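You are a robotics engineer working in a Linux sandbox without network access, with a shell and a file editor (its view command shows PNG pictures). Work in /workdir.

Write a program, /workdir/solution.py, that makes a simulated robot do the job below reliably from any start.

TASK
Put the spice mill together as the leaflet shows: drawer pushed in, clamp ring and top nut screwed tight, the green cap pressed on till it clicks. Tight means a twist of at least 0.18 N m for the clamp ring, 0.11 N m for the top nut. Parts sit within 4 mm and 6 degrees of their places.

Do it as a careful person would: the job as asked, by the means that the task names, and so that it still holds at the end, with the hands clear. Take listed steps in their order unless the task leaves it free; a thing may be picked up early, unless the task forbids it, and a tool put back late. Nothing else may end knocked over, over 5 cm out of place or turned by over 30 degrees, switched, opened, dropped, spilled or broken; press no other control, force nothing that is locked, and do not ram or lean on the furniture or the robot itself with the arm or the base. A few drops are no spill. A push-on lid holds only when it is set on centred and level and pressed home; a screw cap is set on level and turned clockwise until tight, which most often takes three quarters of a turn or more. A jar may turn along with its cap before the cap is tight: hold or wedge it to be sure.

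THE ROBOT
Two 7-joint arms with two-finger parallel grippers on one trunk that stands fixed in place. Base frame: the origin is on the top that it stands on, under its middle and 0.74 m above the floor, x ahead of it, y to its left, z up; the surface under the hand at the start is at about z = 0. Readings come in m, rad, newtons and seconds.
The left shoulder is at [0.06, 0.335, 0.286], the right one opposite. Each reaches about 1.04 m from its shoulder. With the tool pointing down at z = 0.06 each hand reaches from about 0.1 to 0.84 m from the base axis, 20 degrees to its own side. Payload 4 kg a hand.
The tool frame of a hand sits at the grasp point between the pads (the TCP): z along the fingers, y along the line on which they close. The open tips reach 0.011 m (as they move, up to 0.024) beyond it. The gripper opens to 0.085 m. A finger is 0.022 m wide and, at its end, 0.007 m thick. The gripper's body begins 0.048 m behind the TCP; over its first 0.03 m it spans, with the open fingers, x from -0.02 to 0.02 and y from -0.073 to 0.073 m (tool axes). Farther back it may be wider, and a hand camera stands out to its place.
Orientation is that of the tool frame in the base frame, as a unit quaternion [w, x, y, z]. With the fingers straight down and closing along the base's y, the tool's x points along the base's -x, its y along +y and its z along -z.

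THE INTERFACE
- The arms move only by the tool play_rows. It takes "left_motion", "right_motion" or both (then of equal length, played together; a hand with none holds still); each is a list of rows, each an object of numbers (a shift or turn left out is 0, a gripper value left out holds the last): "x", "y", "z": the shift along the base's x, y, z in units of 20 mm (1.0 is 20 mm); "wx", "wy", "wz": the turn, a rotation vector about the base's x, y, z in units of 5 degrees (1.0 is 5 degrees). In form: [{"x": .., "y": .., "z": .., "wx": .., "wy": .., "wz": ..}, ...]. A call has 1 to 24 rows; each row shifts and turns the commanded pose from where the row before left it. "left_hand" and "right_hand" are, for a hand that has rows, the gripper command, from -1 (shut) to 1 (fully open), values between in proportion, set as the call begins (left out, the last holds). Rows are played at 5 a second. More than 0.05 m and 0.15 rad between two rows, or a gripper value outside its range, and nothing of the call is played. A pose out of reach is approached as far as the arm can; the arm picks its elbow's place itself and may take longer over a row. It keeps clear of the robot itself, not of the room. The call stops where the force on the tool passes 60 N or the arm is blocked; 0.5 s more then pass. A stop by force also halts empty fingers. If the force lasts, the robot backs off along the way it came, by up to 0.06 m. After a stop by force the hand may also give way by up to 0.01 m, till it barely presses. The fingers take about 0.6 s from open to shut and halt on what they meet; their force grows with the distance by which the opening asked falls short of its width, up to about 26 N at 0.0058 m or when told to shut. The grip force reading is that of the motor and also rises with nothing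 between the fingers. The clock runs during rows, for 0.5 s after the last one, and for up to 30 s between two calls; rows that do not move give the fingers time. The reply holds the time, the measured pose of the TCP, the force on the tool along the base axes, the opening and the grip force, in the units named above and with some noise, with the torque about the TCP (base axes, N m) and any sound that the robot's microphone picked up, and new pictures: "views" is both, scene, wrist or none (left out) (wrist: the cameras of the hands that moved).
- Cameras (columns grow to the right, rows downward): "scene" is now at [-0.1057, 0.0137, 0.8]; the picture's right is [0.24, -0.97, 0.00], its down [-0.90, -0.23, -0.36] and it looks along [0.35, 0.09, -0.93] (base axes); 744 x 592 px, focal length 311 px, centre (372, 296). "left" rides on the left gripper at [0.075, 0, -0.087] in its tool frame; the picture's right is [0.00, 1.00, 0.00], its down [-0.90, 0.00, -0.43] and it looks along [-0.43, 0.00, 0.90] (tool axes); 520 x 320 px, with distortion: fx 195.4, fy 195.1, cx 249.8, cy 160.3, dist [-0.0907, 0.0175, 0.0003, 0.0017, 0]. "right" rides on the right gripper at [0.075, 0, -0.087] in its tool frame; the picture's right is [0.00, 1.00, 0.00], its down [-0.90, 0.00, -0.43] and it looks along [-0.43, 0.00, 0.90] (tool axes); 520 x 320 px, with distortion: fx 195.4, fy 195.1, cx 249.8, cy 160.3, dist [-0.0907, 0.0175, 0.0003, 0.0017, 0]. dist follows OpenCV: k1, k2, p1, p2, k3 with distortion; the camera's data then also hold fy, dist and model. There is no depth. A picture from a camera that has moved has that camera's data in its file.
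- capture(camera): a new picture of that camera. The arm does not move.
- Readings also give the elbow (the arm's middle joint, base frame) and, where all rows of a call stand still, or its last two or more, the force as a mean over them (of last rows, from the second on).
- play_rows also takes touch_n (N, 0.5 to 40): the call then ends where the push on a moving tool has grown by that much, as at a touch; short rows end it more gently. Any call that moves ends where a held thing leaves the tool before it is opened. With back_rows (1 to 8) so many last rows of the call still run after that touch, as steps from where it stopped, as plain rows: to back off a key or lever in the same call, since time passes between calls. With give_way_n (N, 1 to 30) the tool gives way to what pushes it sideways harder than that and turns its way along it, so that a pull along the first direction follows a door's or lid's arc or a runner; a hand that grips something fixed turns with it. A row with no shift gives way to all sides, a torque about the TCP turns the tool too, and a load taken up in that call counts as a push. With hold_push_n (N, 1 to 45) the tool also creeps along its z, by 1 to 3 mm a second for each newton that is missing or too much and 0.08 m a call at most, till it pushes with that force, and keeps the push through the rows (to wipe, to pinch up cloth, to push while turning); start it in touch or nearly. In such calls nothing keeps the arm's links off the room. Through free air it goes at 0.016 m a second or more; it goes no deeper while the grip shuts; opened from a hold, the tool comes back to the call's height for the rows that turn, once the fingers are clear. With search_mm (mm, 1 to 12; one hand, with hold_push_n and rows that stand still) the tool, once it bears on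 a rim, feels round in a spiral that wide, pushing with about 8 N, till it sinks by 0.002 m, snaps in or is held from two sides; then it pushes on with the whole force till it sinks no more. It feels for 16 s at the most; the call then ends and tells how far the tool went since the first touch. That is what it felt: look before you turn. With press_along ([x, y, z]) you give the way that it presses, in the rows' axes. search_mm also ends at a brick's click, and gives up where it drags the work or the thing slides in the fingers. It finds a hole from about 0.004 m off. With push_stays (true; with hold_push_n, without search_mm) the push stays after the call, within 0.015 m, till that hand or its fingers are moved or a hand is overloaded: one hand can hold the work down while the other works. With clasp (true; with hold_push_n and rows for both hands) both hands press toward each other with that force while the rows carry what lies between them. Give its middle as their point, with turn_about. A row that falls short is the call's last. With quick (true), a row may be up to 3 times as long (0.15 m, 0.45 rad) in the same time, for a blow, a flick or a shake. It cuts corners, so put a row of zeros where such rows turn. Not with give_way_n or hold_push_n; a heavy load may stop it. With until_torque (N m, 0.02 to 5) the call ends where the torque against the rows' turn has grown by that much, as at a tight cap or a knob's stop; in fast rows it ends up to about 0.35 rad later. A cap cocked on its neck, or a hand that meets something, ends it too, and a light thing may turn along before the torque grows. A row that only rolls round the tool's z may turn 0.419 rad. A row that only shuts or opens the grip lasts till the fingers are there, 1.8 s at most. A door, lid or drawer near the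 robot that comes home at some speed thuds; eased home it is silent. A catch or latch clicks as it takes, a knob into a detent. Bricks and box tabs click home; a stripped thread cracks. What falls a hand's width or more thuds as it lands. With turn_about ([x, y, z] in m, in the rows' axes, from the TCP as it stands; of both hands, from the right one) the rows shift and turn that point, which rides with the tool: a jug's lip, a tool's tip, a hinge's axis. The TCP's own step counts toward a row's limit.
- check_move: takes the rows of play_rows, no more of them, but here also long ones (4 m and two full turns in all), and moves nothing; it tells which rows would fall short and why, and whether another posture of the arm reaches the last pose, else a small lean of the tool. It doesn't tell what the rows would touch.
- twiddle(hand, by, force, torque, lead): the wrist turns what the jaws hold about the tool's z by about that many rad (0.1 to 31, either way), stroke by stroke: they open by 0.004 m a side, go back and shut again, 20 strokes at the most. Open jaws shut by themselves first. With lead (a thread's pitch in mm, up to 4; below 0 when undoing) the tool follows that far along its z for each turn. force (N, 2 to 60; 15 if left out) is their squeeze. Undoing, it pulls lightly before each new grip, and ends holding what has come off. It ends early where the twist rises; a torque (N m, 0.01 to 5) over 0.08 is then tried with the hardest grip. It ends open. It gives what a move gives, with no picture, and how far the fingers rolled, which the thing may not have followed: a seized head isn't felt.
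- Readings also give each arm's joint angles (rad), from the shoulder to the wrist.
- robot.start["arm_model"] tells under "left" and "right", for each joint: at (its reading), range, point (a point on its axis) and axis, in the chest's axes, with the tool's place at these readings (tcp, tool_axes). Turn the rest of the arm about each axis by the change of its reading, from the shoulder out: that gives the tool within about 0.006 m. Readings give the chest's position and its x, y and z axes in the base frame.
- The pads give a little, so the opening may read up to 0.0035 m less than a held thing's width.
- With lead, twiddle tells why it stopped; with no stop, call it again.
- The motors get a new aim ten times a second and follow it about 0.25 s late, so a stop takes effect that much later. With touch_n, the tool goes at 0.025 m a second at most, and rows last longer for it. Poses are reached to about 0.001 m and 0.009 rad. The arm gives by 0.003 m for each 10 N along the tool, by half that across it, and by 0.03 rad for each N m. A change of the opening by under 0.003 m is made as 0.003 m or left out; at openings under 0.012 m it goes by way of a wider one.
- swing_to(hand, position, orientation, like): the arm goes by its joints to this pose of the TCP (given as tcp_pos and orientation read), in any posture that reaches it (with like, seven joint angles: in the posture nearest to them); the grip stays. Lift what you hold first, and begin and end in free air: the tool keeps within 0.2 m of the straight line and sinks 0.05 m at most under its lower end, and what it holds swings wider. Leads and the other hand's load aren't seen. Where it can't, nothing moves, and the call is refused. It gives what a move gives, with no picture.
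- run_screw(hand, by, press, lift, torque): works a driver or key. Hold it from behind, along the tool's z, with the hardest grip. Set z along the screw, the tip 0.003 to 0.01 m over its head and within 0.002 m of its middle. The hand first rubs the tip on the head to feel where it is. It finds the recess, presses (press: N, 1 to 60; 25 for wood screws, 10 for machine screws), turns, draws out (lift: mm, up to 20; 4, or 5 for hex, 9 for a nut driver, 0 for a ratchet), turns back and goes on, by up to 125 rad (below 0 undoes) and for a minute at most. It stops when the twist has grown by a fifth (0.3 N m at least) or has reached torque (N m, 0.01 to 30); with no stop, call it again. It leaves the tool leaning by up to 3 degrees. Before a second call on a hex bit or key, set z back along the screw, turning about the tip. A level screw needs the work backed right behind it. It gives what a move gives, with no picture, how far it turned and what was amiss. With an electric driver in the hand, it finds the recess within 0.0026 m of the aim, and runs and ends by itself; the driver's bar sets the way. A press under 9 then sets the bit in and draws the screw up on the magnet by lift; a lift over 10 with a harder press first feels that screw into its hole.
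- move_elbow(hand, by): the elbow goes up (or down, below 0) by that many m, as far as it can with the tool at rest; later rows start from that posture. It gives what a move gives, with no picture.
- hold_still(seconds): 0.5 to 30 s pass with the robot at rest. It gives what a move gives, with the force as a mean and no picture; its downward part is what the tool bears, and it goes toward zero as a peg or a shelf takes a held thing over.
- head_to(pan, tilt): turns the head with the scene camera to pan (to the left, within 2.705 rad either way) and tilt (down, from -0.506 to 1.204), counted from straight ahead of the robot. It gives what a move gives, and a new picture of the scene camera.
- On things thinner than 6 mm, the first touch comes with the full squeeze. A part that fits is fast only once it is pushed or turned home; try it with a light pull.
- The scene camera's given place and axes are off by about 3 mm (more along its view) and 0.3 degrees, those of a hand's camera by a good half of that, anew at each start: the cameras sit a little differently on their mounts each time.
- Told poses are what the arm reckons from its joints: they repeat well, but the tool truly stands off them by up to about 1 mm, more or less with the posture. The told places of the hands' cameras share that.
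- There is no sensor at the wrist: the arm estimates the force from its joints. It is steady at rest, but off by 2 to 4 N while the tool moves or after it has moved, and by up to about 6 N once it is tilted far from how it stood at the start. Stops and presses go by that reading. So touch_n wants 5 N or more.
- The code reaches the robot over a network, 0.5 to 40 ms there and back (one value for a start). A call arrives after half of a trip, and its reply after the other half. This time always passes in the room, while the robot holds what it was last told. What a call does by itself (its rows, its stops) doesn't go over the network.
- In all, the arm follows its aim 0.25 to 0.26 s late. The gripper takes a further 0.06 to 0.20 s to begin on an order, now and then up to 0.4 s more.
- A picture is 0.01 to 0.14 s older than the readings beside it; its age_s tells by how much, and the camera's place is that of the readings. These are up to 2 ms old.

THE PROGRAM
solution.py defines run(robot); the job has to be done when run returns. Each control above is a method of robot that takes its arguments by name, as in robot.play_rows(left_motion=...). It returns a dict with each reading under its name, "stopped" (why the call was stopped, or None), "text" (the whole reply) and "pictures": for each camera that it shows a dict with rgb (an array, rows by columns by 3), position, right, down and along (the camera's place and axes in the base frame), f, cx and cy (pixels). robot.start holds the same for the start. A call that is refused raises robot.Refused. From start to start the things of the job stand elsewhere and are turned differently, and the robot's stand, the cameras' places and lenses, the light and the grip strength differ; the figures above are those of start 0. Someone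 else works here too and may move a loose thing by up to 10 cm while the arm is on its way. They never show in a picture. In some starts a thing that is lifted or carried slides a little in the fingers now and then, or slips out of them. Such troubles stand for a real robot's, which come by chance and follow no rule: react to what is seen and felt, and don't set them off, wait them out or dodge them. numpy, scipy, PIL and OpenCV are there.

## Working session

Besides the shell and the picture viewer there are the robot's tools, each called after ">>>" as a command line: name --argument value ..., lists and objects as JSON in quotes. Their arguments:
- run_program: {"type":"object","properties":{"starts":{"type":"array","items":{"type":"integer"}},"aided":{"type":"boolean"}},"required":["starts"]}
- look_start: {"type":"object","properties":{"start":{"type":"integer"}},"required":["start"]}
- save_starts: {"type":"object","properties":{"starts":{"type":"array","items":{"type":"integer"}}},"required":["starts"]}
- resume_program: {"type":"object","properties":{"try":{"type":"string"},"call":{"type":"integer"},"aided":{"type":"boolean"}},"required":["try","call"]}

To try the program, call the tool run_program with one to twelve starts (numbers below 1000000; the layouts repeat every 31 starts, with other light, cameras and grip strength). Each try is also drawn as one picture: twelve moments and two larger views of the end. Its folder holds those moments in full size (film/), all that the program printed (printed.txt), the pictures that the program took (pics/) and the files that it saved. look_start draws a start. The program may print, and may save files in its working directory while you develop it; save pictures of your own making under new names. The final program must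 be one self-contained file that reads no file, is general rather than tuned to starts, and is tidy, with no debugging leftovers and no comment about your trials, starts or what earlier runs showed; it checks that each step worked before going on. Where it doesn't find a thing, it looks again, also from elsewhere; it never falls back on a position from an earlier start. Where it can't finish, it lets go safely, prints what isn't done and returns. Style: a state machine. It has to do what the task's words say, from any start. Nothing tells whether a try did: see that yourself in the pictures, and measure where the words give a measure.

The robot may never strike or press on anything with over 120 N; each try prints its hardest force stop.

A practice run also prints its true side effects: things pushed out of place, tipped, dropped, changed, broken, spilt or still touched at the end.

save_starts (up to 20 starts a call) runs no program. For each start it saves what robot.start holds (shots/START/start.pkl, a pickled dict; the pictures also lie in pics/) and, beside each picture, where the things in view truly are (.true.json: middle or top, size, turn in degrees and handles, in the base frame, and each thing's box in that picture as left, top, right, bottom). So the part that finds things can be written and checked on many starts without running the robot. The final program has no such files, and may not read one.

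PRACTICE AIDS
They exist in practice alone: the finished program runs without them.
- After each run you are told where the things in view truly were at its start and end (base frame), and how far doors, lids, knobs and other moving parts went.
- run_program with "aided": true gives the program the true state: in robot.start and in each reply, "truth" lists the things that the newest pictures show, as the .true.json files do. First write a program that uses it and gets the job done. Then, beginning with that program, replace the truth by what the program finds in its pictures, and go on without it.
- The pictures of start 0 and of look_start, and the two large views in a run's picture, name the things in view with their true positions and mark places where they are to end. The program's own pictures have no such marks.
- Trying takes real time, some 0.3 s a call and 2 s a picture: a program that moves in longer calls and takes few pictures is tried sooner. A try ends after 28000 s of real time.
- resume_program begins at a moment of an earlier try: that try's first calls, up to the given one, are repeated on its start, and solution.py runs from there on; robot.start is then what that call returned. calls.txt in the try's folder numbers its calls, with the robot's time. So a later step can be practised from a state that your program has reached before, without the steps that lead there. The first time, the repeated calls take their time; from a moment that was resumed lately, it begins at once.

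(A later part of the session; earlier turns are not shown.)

```bash
cd /workdir; cat src/g_*.py src/i_*.py
```

```text
# ----------------------------------------------------------------------------
# Finding things in pictures
# ----------------------------------------------------------------------------

LEAFLET_LEAN = 28.7
FAINT, CLEAR, PLAIN = 0.14, 0.23, 0.4
PART_SEEN, MILL_SEEN = 0.3, 0.42


def find_board(view):
    poses = [Pose([0.33, 0, 0], about(EZ, yaw)) for yaw in np.arange(-6, 6.1, 1.0)]
    return find_shape(BOARD, view, poses, grid(5, 120, 300, 0), freedom((10, 10, 0.1), (0.01, 0.01, 1)))


def find_leaflet(view, board):
    pose = board @ Pose([BOARD.high[0], 0, 0], about(EY, LEAFLET_LEAN))
    return find_shape(LEAFLET, view, [pose], grid(4, 40, 320, 0), freedom((10, 10, 3), (0.3, 2, 2)))


def board_white(views, board):
    """The board's colour as one camera shows it."""
    spots = board(grid(10, 120, 400, 0) + BOARD_TOP * EZ)
    samples = np.vstack([view.lookup(view.rgb, uv)[view.shows(uv)] for view in views for uv in [view.pixels(spots)]])
    return np.median(samples[samples.min(1) >= np.median(samples.min(1))], axis=0)


def floor_cells(centre, reach, step):
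    xs, ys = (np.arange(-r, r, step) for r in reach)
    return np.stack(np.meshgrid(xs, ys, 0.0, indexing='ij'), -1)[:, :, 0] + level(centre)


def find_clutter(world, views):
    """Large things beside the board that do not look like the table, as one low shape."""
    step = 6
    cells = floor_cells(world.board.p, (0.2, 0.72), step * MM)
    beside = world.inside_board(cells) < -0.004
    odd, seen = np.zeros((2, *beside.shape))
    others = world.silhouettes()
    for view in views:
        uv = view.pixels(cells + 0.01 * EZ)
        shown = view.masked(others).shows(uv) & beside & (unit(view.camera.p - cells)[..., 2] > 0.55)
        tone = np.log(view.lookup(view.rgb, uv) + 8)
        chroma = tone[..., :2] - tone[..., 1:]
        odd += shown & (np.linalg.norm(chroma - np.median(chroma[shown], axis=0), axis=2) > 0.12)
        seen += shown
    solid = ndimage.binary_fill_holes(ndimage.binary_closing(odd > 0.6 * seen, iterations=1))
    solid = ndimage.binary_opening(solid, ndimage.iterate_structure(ndimage.generate_binary_structure(2, 1), 4))
    blocks = []
    for row, line in zip(cells[::2] / MM, solid[::2]):
        for run, in ndimage.find_objects(ndimage.label(line)[0]):
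            blocks.append(Block(row[0, 0] + [-step, step], row[[run.start, run.stop - 1], 1] + [-step, step], (0, 30)))
    return Shape(*blocks) if blocks else None


class Search:
    """The search for one loose part in some pictures, however it lies."""

    CELL = 3 * MM

    def __init__(self, world, part, views):
        self.world, self.part = world, part
        others = world.silhouettes(without=part)
        self.views = [view.masked(others) for view in views]
        self.shape, self.colour = part.shape, part.colour
        if part is world.in_holder:
            self.shape, self.colour = SPINDLE_IN_HOLDER, None
        self.size = self.shape.high - self.shape.low
        self.foot = np.ptp(self.shape.points[self.shape.points[:, 2] < 12 * MM * (not part.round) + MM], axis=0).max()
        rim = world.board(BOARD.creases(MM)[0])
        heaps = [block.corners for block in world.clutter.solids] if world.clutter else []
        self.telling = {view: view.likeness(self.colour) * (view.clear & ~view.covered(heaps))
                        * (1 - view.nearness(view.pixels(rim))) for view in self.views}

    def likely_spots(self, centre, reach, count):
        """Places near the centre where edges of the part's colour run all ways, the likeliest first."""
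        cells = floor_cells(centre, reach, self.CELL)
        slender = self.shape is SPINDLE_IN_HOLDER
        heights = np.array([0.15, 0.7, 0.95]) * self.size[2] if slender else [0.6 * self.size[2]]
        spread = (0.15 if slender else 0.3) * max(self.size[:2]) / self.CELL
        merit = 1.0
        for height in heights:
            total, weight = 0.0, 0.3
            for view in self.views:
                edges = view.directions * self.telling[view][..., None]
                edges = np.dstack([edges, np.linalg.norm(edges, axis=2)]).astype(np.float32)
                uv = view.pixels(cells + (BOARD_TOP / 2 + height) * EZ)
                seen = view.shows(uv) * np.clip((unit(view.camera.p - cells)[..., 2] - 0.45) / 0.3, 0, 1)
                edges = cv2.GaussianBlur(view.sample(cv2.GaussianBlur(edges, (0, 0), 1), uv), (0, 0), spread)
                total = total + seen * (edges[..., 2] - (0 if slender else 0.8) * np.linalg.norm(edges[..., :2], axis=2))
                weight = weight + seen
            merit = merit * cv2.GaussianBlur(total / weight, (0, 0), 1) ** (1 / len(heights))
        peaks = (merit == ndimage.maximum_filter(merit, int(3 * spread) | 1)) & (merit > 0.2 * merit.max())
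        return cells[peaks][np.argsort(-merit[peaks])[:count]]

    def resting(self, R, spot, ground):
        return Pose(level(spot - R @ self.shape.middle) + EZ * (ground - (self.shape.points @ R[2]).min()), R)

    def rests(self, spot, tumbled):
        """Poses in which the part may lie with its middle over a spot: flat, on the board's edge, or tumbled."""
        world, part = self.world, self.part
        period = 90 if part is world.box else 360
        count = round(period / min(20.0, np.degrees(7 * MM / self.shape.radius)))
        turns = [about(EZ, period * k / count) for k in range(count)]
        grounds = {world.ground(spot, side * (4 * MM + self.foot / 4)).item() for side in (-1, 1)}
        if tumbled:
            return [self.resting(R @ about(EX, tilt), spot, ground) for tilt in part.tumbles for ground in grounds
                    for R in (turns[:1] if part.round and tilt == 180 else turns)]
        upright = turns[:1] if part.round else turns
        poses = [self.resting(R, spot, ground) for R in upright for ground in grounds]
        if -self.shape.radius < world.inside_board(spot) < self.shape.radius / 2:
            steepest = min(40.0, np.degrees(2 * BOARD_TOP / self.foot))
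            poses += [self.resting(about(np.cross(EZ, world.outward(spot)), share * steepest) @ R, spot, 0.0)
                      for R in upright for share in ((0.5, 0.75, 1) if part.round else (0.6,))]
        return poses

    def settle(self, guess, views):
        """Fits the part from a guess; one that is all but flat on the ground is fitted as flat."""
        least = min(12.0, np.degrees(0.4 * BOARD_TOP / self.foot))
        pose = guess
        if abs(wrap(guess.tilt, 180)) > least:
            by_edge = abs(self.world.inside_board(guess(self.shape.middle))) < self.shape.radius
            prior = freedom(3, 8) if by_edge else freedom((3, 3, 1), (2, 2, 12))
            pose = fit_shape(self.shape, guess, views, prior).pose
        if abs(wrap(pose.tilt, 180)) > least:
            return pose
        R = swung(pose.z, EZ * np.sign(pose.z[2])) @ pose.R
        middle = pose(self.shape.middle)
        flat = self.resting(R, middle, self.world.ground(middle, 0.15 * self.foot).item())
        return fit_shape(self.shape, flat, views, freedom((4, 4, 0.3), (0.05, 0.05, 0.1 if self.part.round else 4))).pose

    def plausibility(self, pose):
        """Parts mostly stand flat or lean from the board to the table; they neither hover nor sink in."""
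        points = pose(self.shape.points)
        sunk = np.minimum(BOARD_TOP - points[:, 2], self.world.inside_board(points)).max()
        astray = max(0.0, sunk - 2 * MM, self.world.headroom(self.shape, pose) - 2 * MM)
        propped = 1 < pose.tilt < 45 and points[:, 2].min() > 4 * MM
        return (1 if pose.tilt < 1 else 0.6 if propped else 0.95) / (1 + (astray / (4 * MM)) ** 2)

    def right_way_up(self, pose, view):
        """For a part with one open end: whether the end in sight has the dark hole that it should, from 0.5 to 1."""
        facing = unit(view.camera.p - pose.p) @ pose.z
        if self.shape not in (NUT, CAP) or abs(facing) < 0.4:
            return 1.0
        height = self.size[2] * (facing > 0) * EZ
        middle, rim = (np.log(view.lookup(view.rgb, view.pixels(pose(
            [height + radius * heading(a) for a in range(0, 360, 30)]))).mean(1) + 8) for radius in (MM, 5.5 * MM))
        hole = np.clip((np.median(rim) - np.quantile(middle, 0.25) - 0.2) / 0.3, 0, 1)
        return 1 - 0.5 * abs(hole - (facing < 0))

    def sight(self, view, pose):
        """The share of the part that is in a picture and not behind anything."""
        points = pose(self.shape.points[::3])
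        return view.shows(view.pixels(points)).mean()

    def quality(self, pose, views):
        """How well a pose fits: the part's edges have to be in the pictures, and the pictures' edges on the part."""
        shown, wanted, explained, present = 0.0, 1e-9, 0.0, 1e-9
        for view in views:
            points, tangents = view.edges(self.shape, pose, 1.2)
            if len(points) < 8:
                continue
            uv, normals = view.normals(pose(points), tangents @ pose.R.T)
            body = np.zeros(view.clear.shape, np.uint8)
            cv2.fillConvexPoly(body, cv2.convexHull(np.round(uv).astype(np.int32)), 1)
            weight = 1 - 0.6 * view.lookup(cv2.erode(body, np.ones((3, 3), np.uint8)), uv)
            agreement = view.agreement(uv, normals) * view.lookup(view.likeness(self.colour), uv)
            shown += weight @ agreement * self.right_way_up(pose, view)
            wanted += weight.sum() + 8
            region = cv2.dilate(body, np.ones((9, 9), np.uint8)) > 0
            strength = (view.directions[region] ** 2).sum(1) * self.telling[view][region]
            explained += strength @ view.nearness(uv)[region]
            present += strength.sum()
        whole = max(self.sight(view, pose) for view in views)
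        return max(shown, 0) / wanted * explained / present * min(1, whole + 0.1) ** 1.5 * self.plausibility(pose)

    def fit_near(self, spot, tumbled, again=2):
        """The best fit of the part near a spot."""
        shape = self.shape
        upright = self.resting(np.eye(3), spot, BOARD_TOP / 2)
        sight = [self.sight(view, upright) ** 3 / length(view.camera.p - spot) ** 2 for view in self.views]
        views = [self.views[k] for k in np.argsort(sight)[::-1][:3] if sight[k] >= 0.3 * max(sight)]
        poses = self.rests(spot, tumbled)
        broad = (2 * shape.radius if tumbled else length(self.size[:2])) / MM
        reach = max(4 + broad / 4, 0.4 * broad - 8)
        shifts = grid(np.clip(broad / 30, 1.5, 3.5), reach, reach, 0)
        scores = np.array([sweep(shape, views[:2], pose, shifts, self.colour) for pose in poses])
        fits = [self.settle(poses[k].shifted(shifts[np.argmax(scores[k])]), views) for k in np.argsort(-scores.max(1))[:6]]
        best = max((Fit(pose, self.quality(pose, views)) for pose in fits), key=lambda fit: fit.support)
        middle = level(best.pose(shape.middle))
        if again and length(middle - spot) > 0.12 * broad * MM:
            return max(best, self.fit_near(middle, tumbled, again - 1), key=lambda fit: fit.support)
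        return best

    def best(self, spots):
        """The best fit of the part near any of these spots."""
        best = Fit(None)
        small = self.shape.radius < 0.035
        for tumbled in (False, True)[:1 + (bool(self.part.tumbles) and self.shape is self.part.shape)]:
            for spot in spots:
                if small or best.support < (FAINT if tumbled else CLEAR):
                    fit = self.fit_near(level(spot), tumbled)
                    best = max(best, fit, key=lambda fit: fit.support)
        return best

    def anywhere(self, centre, reach):
        return self.best(self.likely_spots(centre, reach, 6))


def plate_signs(view, pose):
    """For each quarter turn of a box so posed, how clearly the brass plate of its front shows; None if out of sight."""
    tone = np.log(view.rgb + 8)
    signs = []
    for quarter in range(4):
        side = pose @ Pose(R=about(EZ, 90 * quarter))
        strips = [side(grid(1, 6, 0, 2) * [2, 1, 1] + np.array([x, -60, 59]) * MM) for x in (0, -38, 38)]
        if unit(view.camera.p - strips[0][0]) @ -side.R[:, 1] < 0.35 or not all(
                (view.shows(view.pixels(strip)) & view.unscreened(strip)).mean() > 0.8 for strip in strips):
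            signs.append(None)
            continue
        brass = [np.median(view.lookup(tone, view.pixels(strip)) @ [-1, 2, -1]) for strip in strips]
        signs.append(brass[0] - max(brass[1:]))
    return signs


# ----------------------------------------------------------------------------
# Looking for things
# ----------------------------------------------------------------------------

SEARCH_ORDER = ('box', 'hopper', 'lid', 'drawer', 'crank', 'thrust washer', 'cap', 'clamp ring', 'top nut', 'spindle',
                'burr ring', 'lock collar', 'knob')
LEANS = [-EZ] + [about(heading(a), 25) @ -EZ for a in range(0, 360, 45)]
SCANS = ((0.32, 0.0), (0.34, 0.05), (0.32, -0.04))


class Scout(Mover):
    """Keeps the world up to date with the cameras."""

    def __init__(self, robot):
        super().__init__(robot)
        self.scans = itertools.cycle(SCANS)

    def look(self, hand, subject=None):
        return self.screened(self.rig.look(hand), subject)

    def screened(self, view, subject):
        """Tells a picture which things may stand in front of its subject."""
        view.screens = self.world.standing(without=[subject]) + [
            (hand.load.part.shape, hand.pose @ hand.load.hold)
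            for hand in self.rig.hands if hand.load and hand.load.part is not subject]
        return view

    def look_at(self, subject, point=None, radius=None, wanted=EZ, unlike=None):
        """A picture of a ball round a point (by default the subject), from near the wanted side."""
        point = subject.middle if point is None else point
        hands = [hand for hand in self.rig.hands if hand.load] or self.rig.hands
        hand, tool = self.viewpoint(hands, subject, point, radius or subject.shape.radius, wanted, unlike)
        self.travel(hand, tool)
        return self.look(hand, subject)

    def viewpoint(self, hands, subject, point, radius, wanted, unlike):
        """The hand and its pose for a close look that is out of its own shadow and, if given, `unlike` another."""
        world = self.world
        distance = max(0.175, 0.1 + 1.6 * radius)
        options = []
        for hand, z in itertools.product(hands, LEANS):
            unrolled = hand.unrolled(point - 0.1 * z, z)
            for roll, aside in itertools.product(range(-90, 91, 30), (0, -0.45, 0.45)):
                R = unrolled @ about(EZ, roll)
                sight = R @ [radius - 0.12 * distance, -aside * distance, -distance]
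                tool = Pose(point + sight - R @ MOUNT.p, R)
                strain = hand.strain(tool)
                if strain < 0.85 and (unlike is None or angle(sight, unlike.camera.p - point) > 23):
                    cost = (strain + length(level(point - hand.shoulder)) + angle(sight, wanted) / 40 + angle(z, -EZ) / 80
                            + abs(aside) / 2 + length(turn_between(hand.aim.R, R)) / 8 + 0.5 * hand.resting)
                    options.append((cost, len(options), hand, tool))
        things = world.obstacles(without=[subject] + world.fitted() * subject.fitted)
        outline = point + radius * np.array([0.8 * heading(a) for a in range(0, 360, 30)] + [0 * EZ])
        best = (np.inf, None, None)
        for cost, _, hand, tool in sorted(options):
            if cost < best[0] and world.way_room(hand, [tool], WIDEST, alone=True) >= 0.02:
                eye = tool(MOUNT.p)
                behind = eye + (outline - eye) * (eye[2] - world.ground(point)) / (eye[2] - point[2])
                cost += 3 * np.any([shape.hides(pose.inv(behind), pose.inv(eye)) for shape, pose in things], axis=0).mean()
                best = min(best, (cost, hand, tool), key=by_cost)
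        if best[1] is None:
            raise Mishap('no camera gets a view of the ' + subject.name)
        return best[1:]

    # ---- the whole table ----

    def find_room(self):
        """Finds the board and the leaflet behind it with the head's camera."""
        for pan in (0, 25, -25):
            view = self.rig.overview(pan)
            board = find_board(view)
            leaflet = find_leaflet(view, board.pose)
            if min(board.support, leaflet.support) > 0.3:
                self.world.board = board.pose
                self.world.fixtures['leaflet'] = (LEAFLET, leaflet.pose)
                return
        raise Mishap('the board and the leaflet are not to be seen')

    def scan(self):
        """Pictures of the board and its surroundings from above, each time from other places."""
        world, views = self.world, []
        ahead, offset = next(self.scans)
        for hand in self.rig.hands:
            own = []
            for out in np.linspace(0.465, 0.025, 5) + offset:
                tool = Pose([ahead, world.board.p[1] + hand.side * out, 0.2], frame(-EZ, -hand.side * EY))
                while world.way_room(hand, [tool], WIDEST, alone=True) < 0.02:
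                    tool = tool.shifted(0.03 * EZ)
                self.travel(hand, tool, WIDEST)
                own.append(self.rig.look(hand))
            hand.white = board_white(own, world.board)
            for view in own:
                view.white = hand.white
            views += own
        return views

    def survey(self, least=FAINT):
        """Finds all loose parts anew; scans a second time if one is missing."""
        world, views = self.world, []
        if world.box.fitted:
            self.find_mill()
        for _ in range(2):
            views += self.scan()
            if not world.box.fitted:
                prior = freedom((10, 10, 0.1), (0.01, 0.01, 1))
                world.board = fit_shape(BOARD, world.board, views, prior, (8, 5, 3, 2, 1.2)).pose
            loose = {world.parts[name]: world.parts[name].pose for name in SEARCH_ORDER if not world.parts[name].fitted}
            for part in loose:
                part.pose = None
            for part, before in loose.items():
                fit = Search(world, part, views).anywhere(world.board.p, (0.27, 0.53))
                if fit.support >= (FAINT if before else least):
                    world.note(part, fit.pose, before)
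                if part is world.box and world.clutter is None:
                    world.clutter = find_clutter(world, views)
            if all(part.pose for part in loose):
                return

    # ---- single things ----

    def inspect(self, part):
        """Finds from close by how a loose part lies; where it is gone, looks round for it."""
        world = self.world
        if part.pose is None:
            raise Mishap('the %s is not to be seen' % part.name)
        for _ in range(3):
            views = [self.look_at(part)]
            fit = Search(world, part, views).best([part.middle])
            by_edge = abs(world.inside_board(part.middle)) < part.shape.radius
            if fit.support >= FAINT and (fit.support < PLAIN or by_edge or max(fit.pose.tilt, part.pose.tilt) > 1):
                world.note(part, fit.pose, part.pose)
                slant = level(part.pose.z) * np.sign(part.pose.z @ (level(world.rig.middle) - part.middle))
                views.append(self.look_at(part, wanted=EZ + 0.8 * slant, unlike=views[0]))
                fit = Search(world, part, views).best([part.middle])
            if fit.support < CLEAR:
                around = Search(world, part, [self.look_at(part, radius=0.13)]).anywhere(part.middle, (0.14, 0.14))
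                moved = length(around.pose(part.shape.middle) - part.middle) > 0.01 if around.pose else False
                if moved and around.support > max(FAINT, fit.support):
                    world.note(part, around.pose, part.pose)
                    continue
            if fit.support < FAINT:
                break
            world.note(part, fit.pose, part.pose)
            return
        part.pose = None
        raise Mishap('the %s is not where it was seen' % part.name)

    def find_front(self):
        """Turns the box's frame so that its front is the side with the brass plate."""
        box = self.world.box
        sides = [box.pose @ Pose(R=about(EZ, 90 * quarter)) for quarter in range(4)]
        signs = [[] for _ in sides]
        for side, seen in sorted(zip(sides, signs), key=lambda pair: -pair[0].R[0, 1]):
            if not seen and max(itertools.chain([0], *signs)) < 0.12:
                view = self.look_at(box, side([0, -0.06, 0.05]), 0.05, wanted=EZ - side.R[:, 1])
                pose = fit_shape(BOX, box.pose, [view], freedom(2, 0.5)).pose
                for found, sign in zip(signs, plate_signs(view, pose)):
                    found += [] if sign is None else [sign]
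        box.pose = sides[np.argmax([max(found, default=0.06) for found in signs])]

    def calibrate(self, hand):
        """Finds where the hand's camera truly sits, from views of the box with the wrist rolled."""
        box = self.world.box
        above = box.pose([0, 0, 0.15])
        rows, found = [], []
        for roll in (-110, 0, 110):
            self.travel(hand, Pose(above, hand.unrolled(above, -EZ) @ about(EZ, roll)), WIDEST)
            view = self.look(hand, box)
            fit = fit_shape(BOX, box.pose, [view], freedom(10, (0.2, 0.2, 5)), (6, 4, 3, 2, 1.2, 0.8))
            if fit.support < MILL_SEEN:
                raise Mishap('the box is not where it was put')
            rows.append(np.hstack([np.eye(3)[:, :2], -view.tool.R]))
            found.append(fit.pose.p - BOARD_TOP * EZ)
        rows, found = np.vstack(rows), np.concatenate(found)
        solution = np.linalg.lstsq(rows, found, rcond=None)[0]
        if np.abs(rows @ solution - found).max() > 1.2 * MM:
            raise Mishap('the views of the box do not agree')
        hand.mount = hand.mount.shifted(solution[2:])
        box.pose = Pose([*solution[:2], BOARD_TOP], about(EZ, fit.pose.yaw))

    def see_mill(self, view):
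        """Finds the box with all that is on it in a picture, near its last place or else farther off."""
        world, box = self.world, self.world.box
        before = box.pose

        def near(step, reach, degrees):
            poses = [box.pose @ Pose(R=about(EZ, a)) for a in np.arange(-degrees, degrees + 1, step)]
            fit = find_shape(BOX, self.screened(view, box), poses, grid(step, reach, reach, 0),
                             freedom((5, 5, 0.3), (0.1, 0.1, 3)))
            world.move_mill(fit.pose)
            return fit.support >= MILL_SEEN and fit.samples >= 40

        if near(2, 16, 6):
            return True
        world.move_mill(before)
        near(4, 112, 44)
        if near(2, 8, 4):
            return True
        world.move_mill(before)
        return False

    def find_mill(self):
        box, view = self.world.box, None
        for radius in (0.1, 0.16, 0.16):
            view = self.look_at(box, box.pose(0.1 * EZ), radius, unlike=view)
            if self.see_mill(view):
                return view
        raise Mishap('the mill is not to be seen')

    def see_fitted(self, view, part, poses, shifts, prior, shape=None):
        """Finds a part on the mill, among these poses and shifts."""
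        fit = find_shape(shape or part.shape, self.screened(view, part), poses, shifts, prior)
        seen = fit.support >= PART_SEEN and fit.samples >= 15
        if seen:
            part.pose = fit.pose
        return seen

    def see_crank(self, view):
        """Finds which way the crank points; the knob and the cap, once on, go along with it."""
        world, crank = self.world, self.world.parts['crank']
        riders = [part for part in world.fitted() if part.seat[0]]
        for part in riders:
            part.pose = None
        shape = CRANK_WITH_KNOB if riders else CRANK
        poses = [Pose(world.seat(crank).p, about(EZ, a)) for a in range(0, 360, 2)]
        seen = self.see_fitted(view, crank, poses, grid(1.5, 3, 3, 0), freedom((2, 2, 0.3), (0.7, 0.7, 3)), shape)
        for part in riders:
            part.pose = world.seat(part)
        return seen

    def see_seated(self, view, part):
        """Whether a picture shows a part on its seat."""
        if part.name == 'crank':
            return self.see_crank(view)
        if part.name == 'drawer':
            seat = self.world.seat(part)
            shifts = (grid(1, 0, 20, 0) - 0.018 * EY) @ seat.R.T
            return self.see_fitted(view, part, [seat], shifts, freedom((1.5, 3, 1), (0.5, 0.5, 1.5), seat.R))
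        return self.see_fitted(view, part, [part.pose], grid(1.5, 1.5, 1.5, 0), freedom((2, 2, 0.3), 0.2))
```

```bash
cd /workdir; cat src/j_*.py
```

```text
# ----------------------------------------------------------------------------
# Handling parts and fitting them (heights of a fit are given in mm above the seat)
# ----------------------------------------------------------------------------

THREAD_TRAVEL = 6
LIFT = 0.035


class Fitter(Scout):
    """Takes parts, moves them and puts them on the mill."""

    def __init__(self, robot):
        super().__init__(robot)
        self.doubts = []

    # ---- taking and setting down ----

    def close_on(self, grasp):
        """Closes a hand on a part; draws it back again if the part is not there."""
        hand, part = grasp.hand, grasp.part
        tool = grasp.tool(part.pose)
        self.travel(hand, tool.shifted(-Planner.APPROACH * tool.z), grasp.opening)
        if self.advance(hand, tool) < 2.5 * MM and not self.rig.grip(hand, 0) and grasp.held:
            grasp.hold = grasp.hold.shifted(((hand.pose.inv @ part.pose).p - grasp.hold.p) * [1, 0, 1])
            return True
        self.back_off(hand, grasp.opening)
        return False

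    def lift(self, grasp):
        grasp.hand.load = grasp
        if grasp.part is self.world.in_holder:
            self.world.in_holder = None
        self.slide(grasp.hand, grasp.hand.aim.shifted(LIFT * EZ))

    def see_hold(self, grasp, view):
        """Finds where a part sits between the fingers while it still stands."""
        part = grasp.part
        prior = freedom((2, 0.3, 0.2), (1 if grasp.handle.width < 7 else 0.1, 0.1, 0.1 if part.round else 2))
        fit = find_shape(part.shape, view.masked([]), [grasp.hold], grid(1, 8, 0, 0), prior, view.tool)
        if fit.support >= FAINT:
            grasp.hold = fit.pose

    def see_slide(self, grasp, view):
        """Notes it if a part has slid down between the fingers, or sags."""
        part, hold, pads = grasp.part, grasp.hold, tip_reach(grasp.width) * EZ
        lever = level(hold(part.shape.middle))
        poses, prior = [hold], freedom((0.1, 0.3, 3), 0.1)
        if length(lever) > 0.012:
            poses = [hold.turned(about(np.cross(lever, EZ), sag), pads) for sag in range(-2, 13, 2)]
            prior = freedom((0.5, 0.5, 3), (3, 3, 0.1 if part.round else 1))
        fit = find_shape(part.shape, view.masked([]), poses, grid(1, 0, 0, 8) + 4 * MM * EZ, prior, view.tool)
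        moved = np.linalg.norm(fit.pose(part.shape.points) - hold(part.shape.points), axis=1).max()
        if fit.support >= PART_SEEN and moved > 1.5 * MM:
            grasp.hold = fit.pose

    def pick(self, part, goals=None):
        """Lifts a part in a grasp that it can be fitted with; stands it on a free spot first where that is needed."""
        for _ in range(7):
            self.inspect(part)
            grasp = None
            if part.pose.tilt < 2 or part is self.world.in_holder:
                grasp, _ = self.planner.choose(part, part.fitting_handles, [0], goals)
            if grasp is None:
                self.restage(part)
            elif self.close_on(grasp):
                self.see_hold(grasp, self.look(grasp.hand, part))
                self.lift(grasp)
                return grasp
        raise Mishap('the %s cannot be picked up' % part.name)

    def set_down(self, hand, goal):
        grasp = hand.load
        tool = grasp.tool(goal)
        self.travel(hand, tool.shifted(0.02 * EZ))
        if self.advance(hand, tool.shifted(-2 * MM * EZ), 7, 3 * MM) > 12 * MM:
            raise Mishap('something lies where the %s was to go' % grasp.part.name)
        hand.load = None
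        self.world.note(grasp.part, goal)
        self.back_off(hand, grasp.opening)

    def move_part(self, part, goals):
        """Moves a part to one of the poses that `goals(grasp)` lists; clears a neighbour if there is no room."""
        for _ in range(4):
            grasp, goal = self.planner.choose(part, part.handles, PITCHES, goals)
            if grasp is None:
                self.clear_round(part)
            elif self.close_on(grasp):
                self.lift(grasp)
                self.set_down(grasp.hand, goal)
                return
            self.inspect(part)
        raise Mishap('the %s cannot be moved' % part.name)

    def clear_round(self, part):
        """Moves the nearest loose part that can be taken away from this one."""
        world = self.world
        gaps = {other: gap_between(part.shape, part.pose, other.shape, other.pose, 0.06) for other in world.parts.values()
                if other.pose and not other.fitted and other not in (part, world.box, world.in_holder)}
        for other in sorted((other for other in gaps if gaps[other] < 0.06), key=gaps.get):
            self.inspect(other)
            grasp, goal = self.planner.choose(other, other.handles, PITCHES, self.planner.stagings(other))
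            if grasp and self.close_on(grasp):
                self.lift(grasp)
                self.set_down(grasp.hand, goal)
                return
        raise Mishap('no grasp gets at the ' + part.name)

    def restage(self, part):
        self.move_part(part, self.planner.stagings(part))

    def put_back(self, hand):
        """Takes what a hand holds clear of the mill and sets it down."""
        grasp, world = hand.load, self.world
        part = grasp.part
        part.pose = hand.pose @ grasp.hold
        if world.box.pose and length(level(part.middle - world.box.pose.p)) < 0.12:
            rise = world.mill_top() + 0.015 - part.pose(part.shape.points)[:, 2].min()
            self.slide(hand, hand.aim.shifted(max(rise, 0.01) * EZ), stride=0.008)
        if part.name == 'spindle':
            holder = world.fixtures['holder'][1]
            del world.fixtures['holder']
            world.in_holder = part
            goals = [(0, Pose(holder.p, about(EZ, yaw))) for yaw in range(0, 360, 30)]
        else:
            goals = self.planner.stagings(part)(grasp)
        goal = self.planner.easiest(grasp, goals)
        if goal is None:
            raise Mishap('there is no room to set the %s down' % part.name)
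        self.set_down(hand, goal)

    def withdraw(self):
        """Empties both hands safely and parks them."""
        for hand in sorted(self.rig.hands, key=lambda hand: hand.load is not None):
            if hand.load and not hand.load.held:
                hand.load.part.pose, hand.load = None, None
            if hand.load:
                self.put_back(hand)
            elif self.world.way_room(hand, [hand.pose], hand.opening) < 0.02:
                self.back_off(hand, hand.opening + 8 * MM)
            self.park(hand)

    # ---- the box and its drawer ----

    def place_box(self):
        """Has the box stand flat where both hands can work on it, and measures the cameras against it."""
        world, box = self.world, self.world.box
        self.inspect(box)
        self.find_front()
        site, blockers = self.planner.site()
        world.reserved = [(MILL_ROOM, site), (DRAWER_ROOM, site)]
        for part in blockers:
            self.inspect(part)
            self.restage(part)
        if site is not box.pose:
            self.move_part(box, lambda grasp: [(0, site)])
        for hand in self.rig.hands:
            self.calibrate(hand)
        box.fitted = True

    def insert_drawer(self):
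        """Sets the drawer most of the way into the box."""
        world, drawer = self.world, self.world.parts['drawer']

        def before_box(out, rise):
            return world.seat(drawer) @ Pose([0, -out, rise * MM])

        grasp = self.pick(drawer, lambda grasp: [(0, before_box(DRAWER_OUT, 0))])
        hand = grasp.hand
        self.hover(grasp, lambda: grasp.tool(before_box(DRAWER_OUT, 70)))
        for rise in (3, 6, 0.5, 3):
            self.hover(grasp, lambda: grasp.tool(before_box(DRAWER_OUT, rise)))
            start = grasp.tool(before_box(DRAWER_OUT, rise))
            self.slide(hand, start)
            self.advance(hand, grasp.tool(before_box(DRAWER_LEFT, rise)))
            self.see_mill(self.look(hand))
            if length(hand.pose(grasp.hold.p) - before_box(DRAWER_LEFT, rise).p) < 0.012:
                drawer.pose, drawer.fitted, hand.load = before_box(DRAWER_LEFT, 0), True, None
                self.back_off(hand, grasp.opening)
                return
            self.slide(hand, start)
        world.box.fitted = False
        raise Mishap('the drawer does not go into the box')

    def drawer_gap(self):
        """How far the drawer stands out."""
        world, drawer, view = self.world, self.world.parts['drawer'], None
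        for _ in range(3):
            box = world.box.pose
            view = self.look_at(drawer, box([0, -0.05, 0.04]), 0.06, EZ - 0.7 * box.R[:, 1], view)
            if self.see_mill(view) and self.see_seated(view, drawer):
                return -world.seat(drawer).inv(drawer.pose.p)[1]
        raise Mishap('the drawer is not to be seen')

    def push_drawer(self):
        """Pushes the drawer home by its knob."""
        for _ in range(4):
            gap = self.drawer_gap()
            if gap < 1.5 * MM:
                self.world.reserved = [(MILL_ROOM, self.world.box.pose)]
                return
            hand, start = self.planner.drawer_push(gap + 0.012)
            inward = self.world.box.pose.R[:, 1]
            self.travel(hand, start.shifted(0.03 * EZ), 0)
            if self.advance(hand, start) < 3 * MM:
                self.slide(hand, start.shifted((gap + 0.0135) * inward), stride=0.004)
                self.slide(hand, hand.aim.shifted(-0.015 * inward))
            self.back_off(hand, 0)
        raise Mishap('the drawer does not shut')

    # ---- parts that go on from above ----

    def hover(self, grasp, place):
        """Holds a part at `place()`, which goes by the mill, and sees both from there."""
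        world, hand = self.world, grasp.hand
        for _ in range(4):
            self.travel(hand, place())
            if not grasp.held:
                raise Mishap('the %s slipped out of the fingers' % grasp.part.name)
            view = self.look(hand)
            if self.see_mill(view):
                for part in (world.parts['lid'], world.parts['crank']):
                    if part.fitted:
                        self.see_seated(view, part)
                self.see_slide(grasp, view)
                if length(place().p - hand.aim.p) < 0.012:
                    return
            else:
                self.find_mill()
        raise Mishap('the mill does not stay in sight')

    def aim(self, grasp, entry):
        """Brings a part just over where it first may touch the mill; gives the tool's pose with the part seated."""
        world, hand, spin = self.world, grasp.hand, self.planner.spin(grasp)

        def seated():
            return grasp.tool(Pose(world.seat(grasp.part).p, spin))

        self.hover(grasp, lambda: lookout(seated(), entry))
        for height in (entry + 12, entry + 4):
            self.slide(hand, seated().shifted(height * MM * EZ))
        return seated()

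    def put_on(self, part, entry, slack=3, rest=0, twist=0):
        """Lowers a part till it bears within `slack` of `rest`; gives the hand, which still holds it."""
        grasp = self.pick(part)
        hand = grasp.hand
        for dabs in (6, 15, 30, 30):
            seated = self.aim(grasp, entry)
            if self.feel_in(hand, seated.shifted(rest * MM * EZ), slack * MM, twist, dabs):
                return hand
            self.slide(hand, hand.aim.shifted((seated.p[2] + (entry + 12) * MM - hand.aim.p[2]) * EZ), stride=0.008)
        raise Mishap('the %s does not go on' % part.name)

    def feel_in(self, hand, goal, slack, twist, dabs):
        """Lowers the load till it bears near the goal, and feels round for the hole wherever it bears earlier."""
        beyond = 4 * MM
        for _ in range(8):
            short = self.advance(hand, Pose([*hand.aim.p[:2], goal.p[2] - beyond], hand.aim.R), 5, 1.5 * MM) - beyond
            if short < MM - beyond:
                before = self.world.box.pose
                return self.see_mill(self.look(hand)) and length(self.world.box.pose.p - before.p) < 3 * MM
            if short < slack:
                return True
            if not self.peck(hand, goal, twist, dabs):
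                break
        return False

    def peck(self, hand, seat, twist, dabs):
        """Dabs the load on a rim, each time where the hole is now likeliest, till it sinks."""
        steps = np.arange(-20, 21) * 0.2 * MM
        places = np.stack(np.meshgrid(steps, steps), -1)
        chance = (1 + ((places / [MM, 0.7 * MM]) ** 2).sum(-1) / 4) ** -3
        rim, place, lag = hand.pose.p[2], np.zeros(2), level(hand.aim.p - hand.pose.p)
        axis = (seat @ hand.load.hold).p

        def pose(height, degrees):
            tool = Pose(level(seat([*place, 0])) + (rim + height * MM) * EZ, seat.R)
            return tool.turned(about(EZ, degrees), axis + tool.p - seat.p).shifted(lag)

        for k in range(dabs):
            turns = np.linspace(-twist, twist, 2 * twist // 7 + 1) * (-1) ** k
            lifted = hand.aim.shifted((rim + 2 * MM - hand.aim.p[2]) * EZ)
            way = [lifted] * 2 + hand.straight(lifted, pose(2.5, turns[0])) + [pose(2.5, turns[0]), pose(-0.5, turns[0])]
            expect_no_stop(self.rig.play({hand: way + [pose(-2.5, degrees) for degrees in turns]}))
            if hand.pose.p[2] < rim - 1.5 * MM:
                return True
            lagging = level(hand.aim.p - hand.pose.p)
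            tried = place + (seat.R.T @ (lag - lagging))[:2]
            lag = (lag + lagging) / 2
            chance *= 1 - 0.9 * np.exp(-(np.linalg.norm(places - tried, axis=-1) / (0.55 * MM)) ** 4)
            place = places.reshape(-1, 2)[np.argmax(ndimage.gaussian_filter(chance, 1.8))]
        return False

    def settle(self, hand):
        """Counts what a hand holds as seated on the mill."""
        grasp, hand.load = hand.load, None
        grasp.part.pose = Pose(self.world.seat(grasp.part).p, about(EZ, (hand.pose @ grasp.hold).yaw))
        grasp.part.fitted = True
        return grasp

    def leave(self, hand, part, opening):
        """Lets go of a part on the mill and makes sure by sight that it stays there."""
        world = self.world
        self.back_off(hand, opening, 0.03)
        tool = hand.aim if abs(hand.roll(hand.aim)) < 120 else Pose(hand.aim.p, hand.unrolled(hand.aim.p, -EZ))
        self.travel(hand, lookout(tool, max(0.0, world.mill_top() - tool.p[2]) / MM + 20))
        view = self.look(hand)
        for _ in range(2):
            if self.see_mill(view) and self.see_seated(view, part):
                return
            view = self.look_at(part, radius=0.06, unlike=view)
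        seat, part.pose, part.fitted = part.pose, None, False
        self.survey(CLEAR)
        if part.pose:
            raise Mishap('the %s came off the mill' % part.name)
        part.pose, part.fitted = seat, True
        self.doubts.append('the %s was felt to go on, but could not be seen on its seat' % part.name)

    def fit(self, part, **heights):
        hand = self.put_on(part, **heights)
        self.leave(hand, part, self.settle(hand).opening)

    def press_on(self, part, entry):
        """Presses a part home till it clicks."""
        grasp = self.pick(part)
        hand = grasp.hand
        for _ in range(4):
            seated, snaps = self.aim(grasp, entry), self.rig.snaps
            for force in (12, 18):
                self.advance(hand, seated.shifted(-8 * MM * EZ), force, MM)
                if self.rig.snaps > snaps:
                    self.leave(hand, part, self.settle(hand).opening)
                    return
            self.slide(hand, seated.shifted((entry + 12) * MM * EZ), stride=0.005)
        raise Mishap('the %s does not click' % part.name)

    # ---- screwing ----

    def reach_for(self, part):
        """Sets a hand's open fingers round a part on the mill's axis."""
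        self.find_mill()
        hand = min(self.rig.hands, key=lambda hand: length(hand.shoulder - part.middle)
                   + (self.planner.stop(self.rig.other(hand), part) is None))
        tool = self.planner.over(hand, part).shifted(THREAD_TRAVEL / 2 * MM * EZ)
        self.travel(hand, tool.shifted(Planner.APPROACH * EZ), part.handles[0].width * MM + SPARE)
        if self.advance(hand, tool) > 3 * MM:
            raise Mishap('the fingers do not get round the ' + part.name)
        return hand

    def brace(self, hand, part):
        """Puts a hand's shut fingers in the way of the box or the crank, which would turn along with the part."""
        tool = self.planner.stop(hand, part)
        if tool:
            self.travel(hand, tool.shifted(-Planner.APPROACH * tool.z), 0, alone=False)
            self.slide(hand, tool, stride=0.008)

    def tighten(self, part, lead, torque):
        """Screws a part down till the twist has twice reached this torque at the end of its thread."""
        hand = next((hand for hand in self.rig.hands if hand.load), None)
        if hand:
            self.settle(hand)
        else:
            hand = self.reach_for(part)
        other, axis = self.rig.other(hand), hand.pose.p
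        if self.world.parts['crank'].fitted:
            self.see_crank(self.look(hand))
        self.brace(other, part)
        thread, tight = 2 * np.pi * THREAD_TRAVEL / lead, 0
        while tight < 2:
            if part.screwed > 2 * thread + 9:
                raise Mishap('the %s does not get tight' % part.name)
            reply = self.rig.twiddle(hand, by=3 if tight else 9, force=20, torque=torque, lead=lead)
            part.screwed += abs(reply['fingers rolled'])
            if reply['stopped'] and 'torque asked' not in reply['stopped']:
                raise Mishap(reply['stopped'])
            tight = tight + 1 if reply['stopped'] else 0
            self.slide(hand, Pose([*axis[:2], hand.aim.p[2]], frame(-EZ, hand.aim.R[:, 0])))
        if not other.resting:
            self.back_off(other, 0)
        if part.screwed < 0.7 * thread:
            raise Mishap('the %s jams on its thread' % part.name)
        self.leave(hand, part, part.handles[0].width * MM + SPARE)

    # ---- the crank's place ----

    def crank_error(self):
        """How far the crank has to turn to point as the leaflet shows it."""
        world, crank, view = self.world, self.world.parts['crank'], None
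        for _ in range(3):
            view = self.look_at(crank, world.seat(crank).p, 0.07, unlike=view)
            if self.see_mill(view) and self.see_crank(view):
                return wrap(world.box.pose.yaw - crank.pose.yaw)
        raise Mishap('the crank is not to be seen')

    def turn_crank(self):
        """Leads the crank round by its knob, loosely between the fingers, and centres it by shutting them."""
        width = self.world.parts['knob'].handles[0].width * MM
        for _ in range(5):
            error = self.crank_error()
            if abs(error) < 2:
                return
            hand, way = self.planner.crank_way(error)
            self.travel(hand, way[0].shifted(Planner.APPROACH * EZ), width + 0.012)
            if self.advance(hand, way[0]) < 3 * MM:
                expect_no_stop(self.rig.play({hand: way}, {hand: width + 4 * MM}))
                expect_no_stop(self.rig.grip(hand, width - MM))
                self.world.turn_crank(way[-1].yaw - way[0].yaw)
            self.back_off(hand, width + 0.012)
        raise Mishap('the crank does not stay in its place')


def lookout(tool, height):
    """A pose from which the hand's camera sees what was between the fingers, from 30 mm over this height."""
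    return tool.shifted((height + 30) * MM * EZ - 0.035 * unit(level(tool.R[:, 0])))
```

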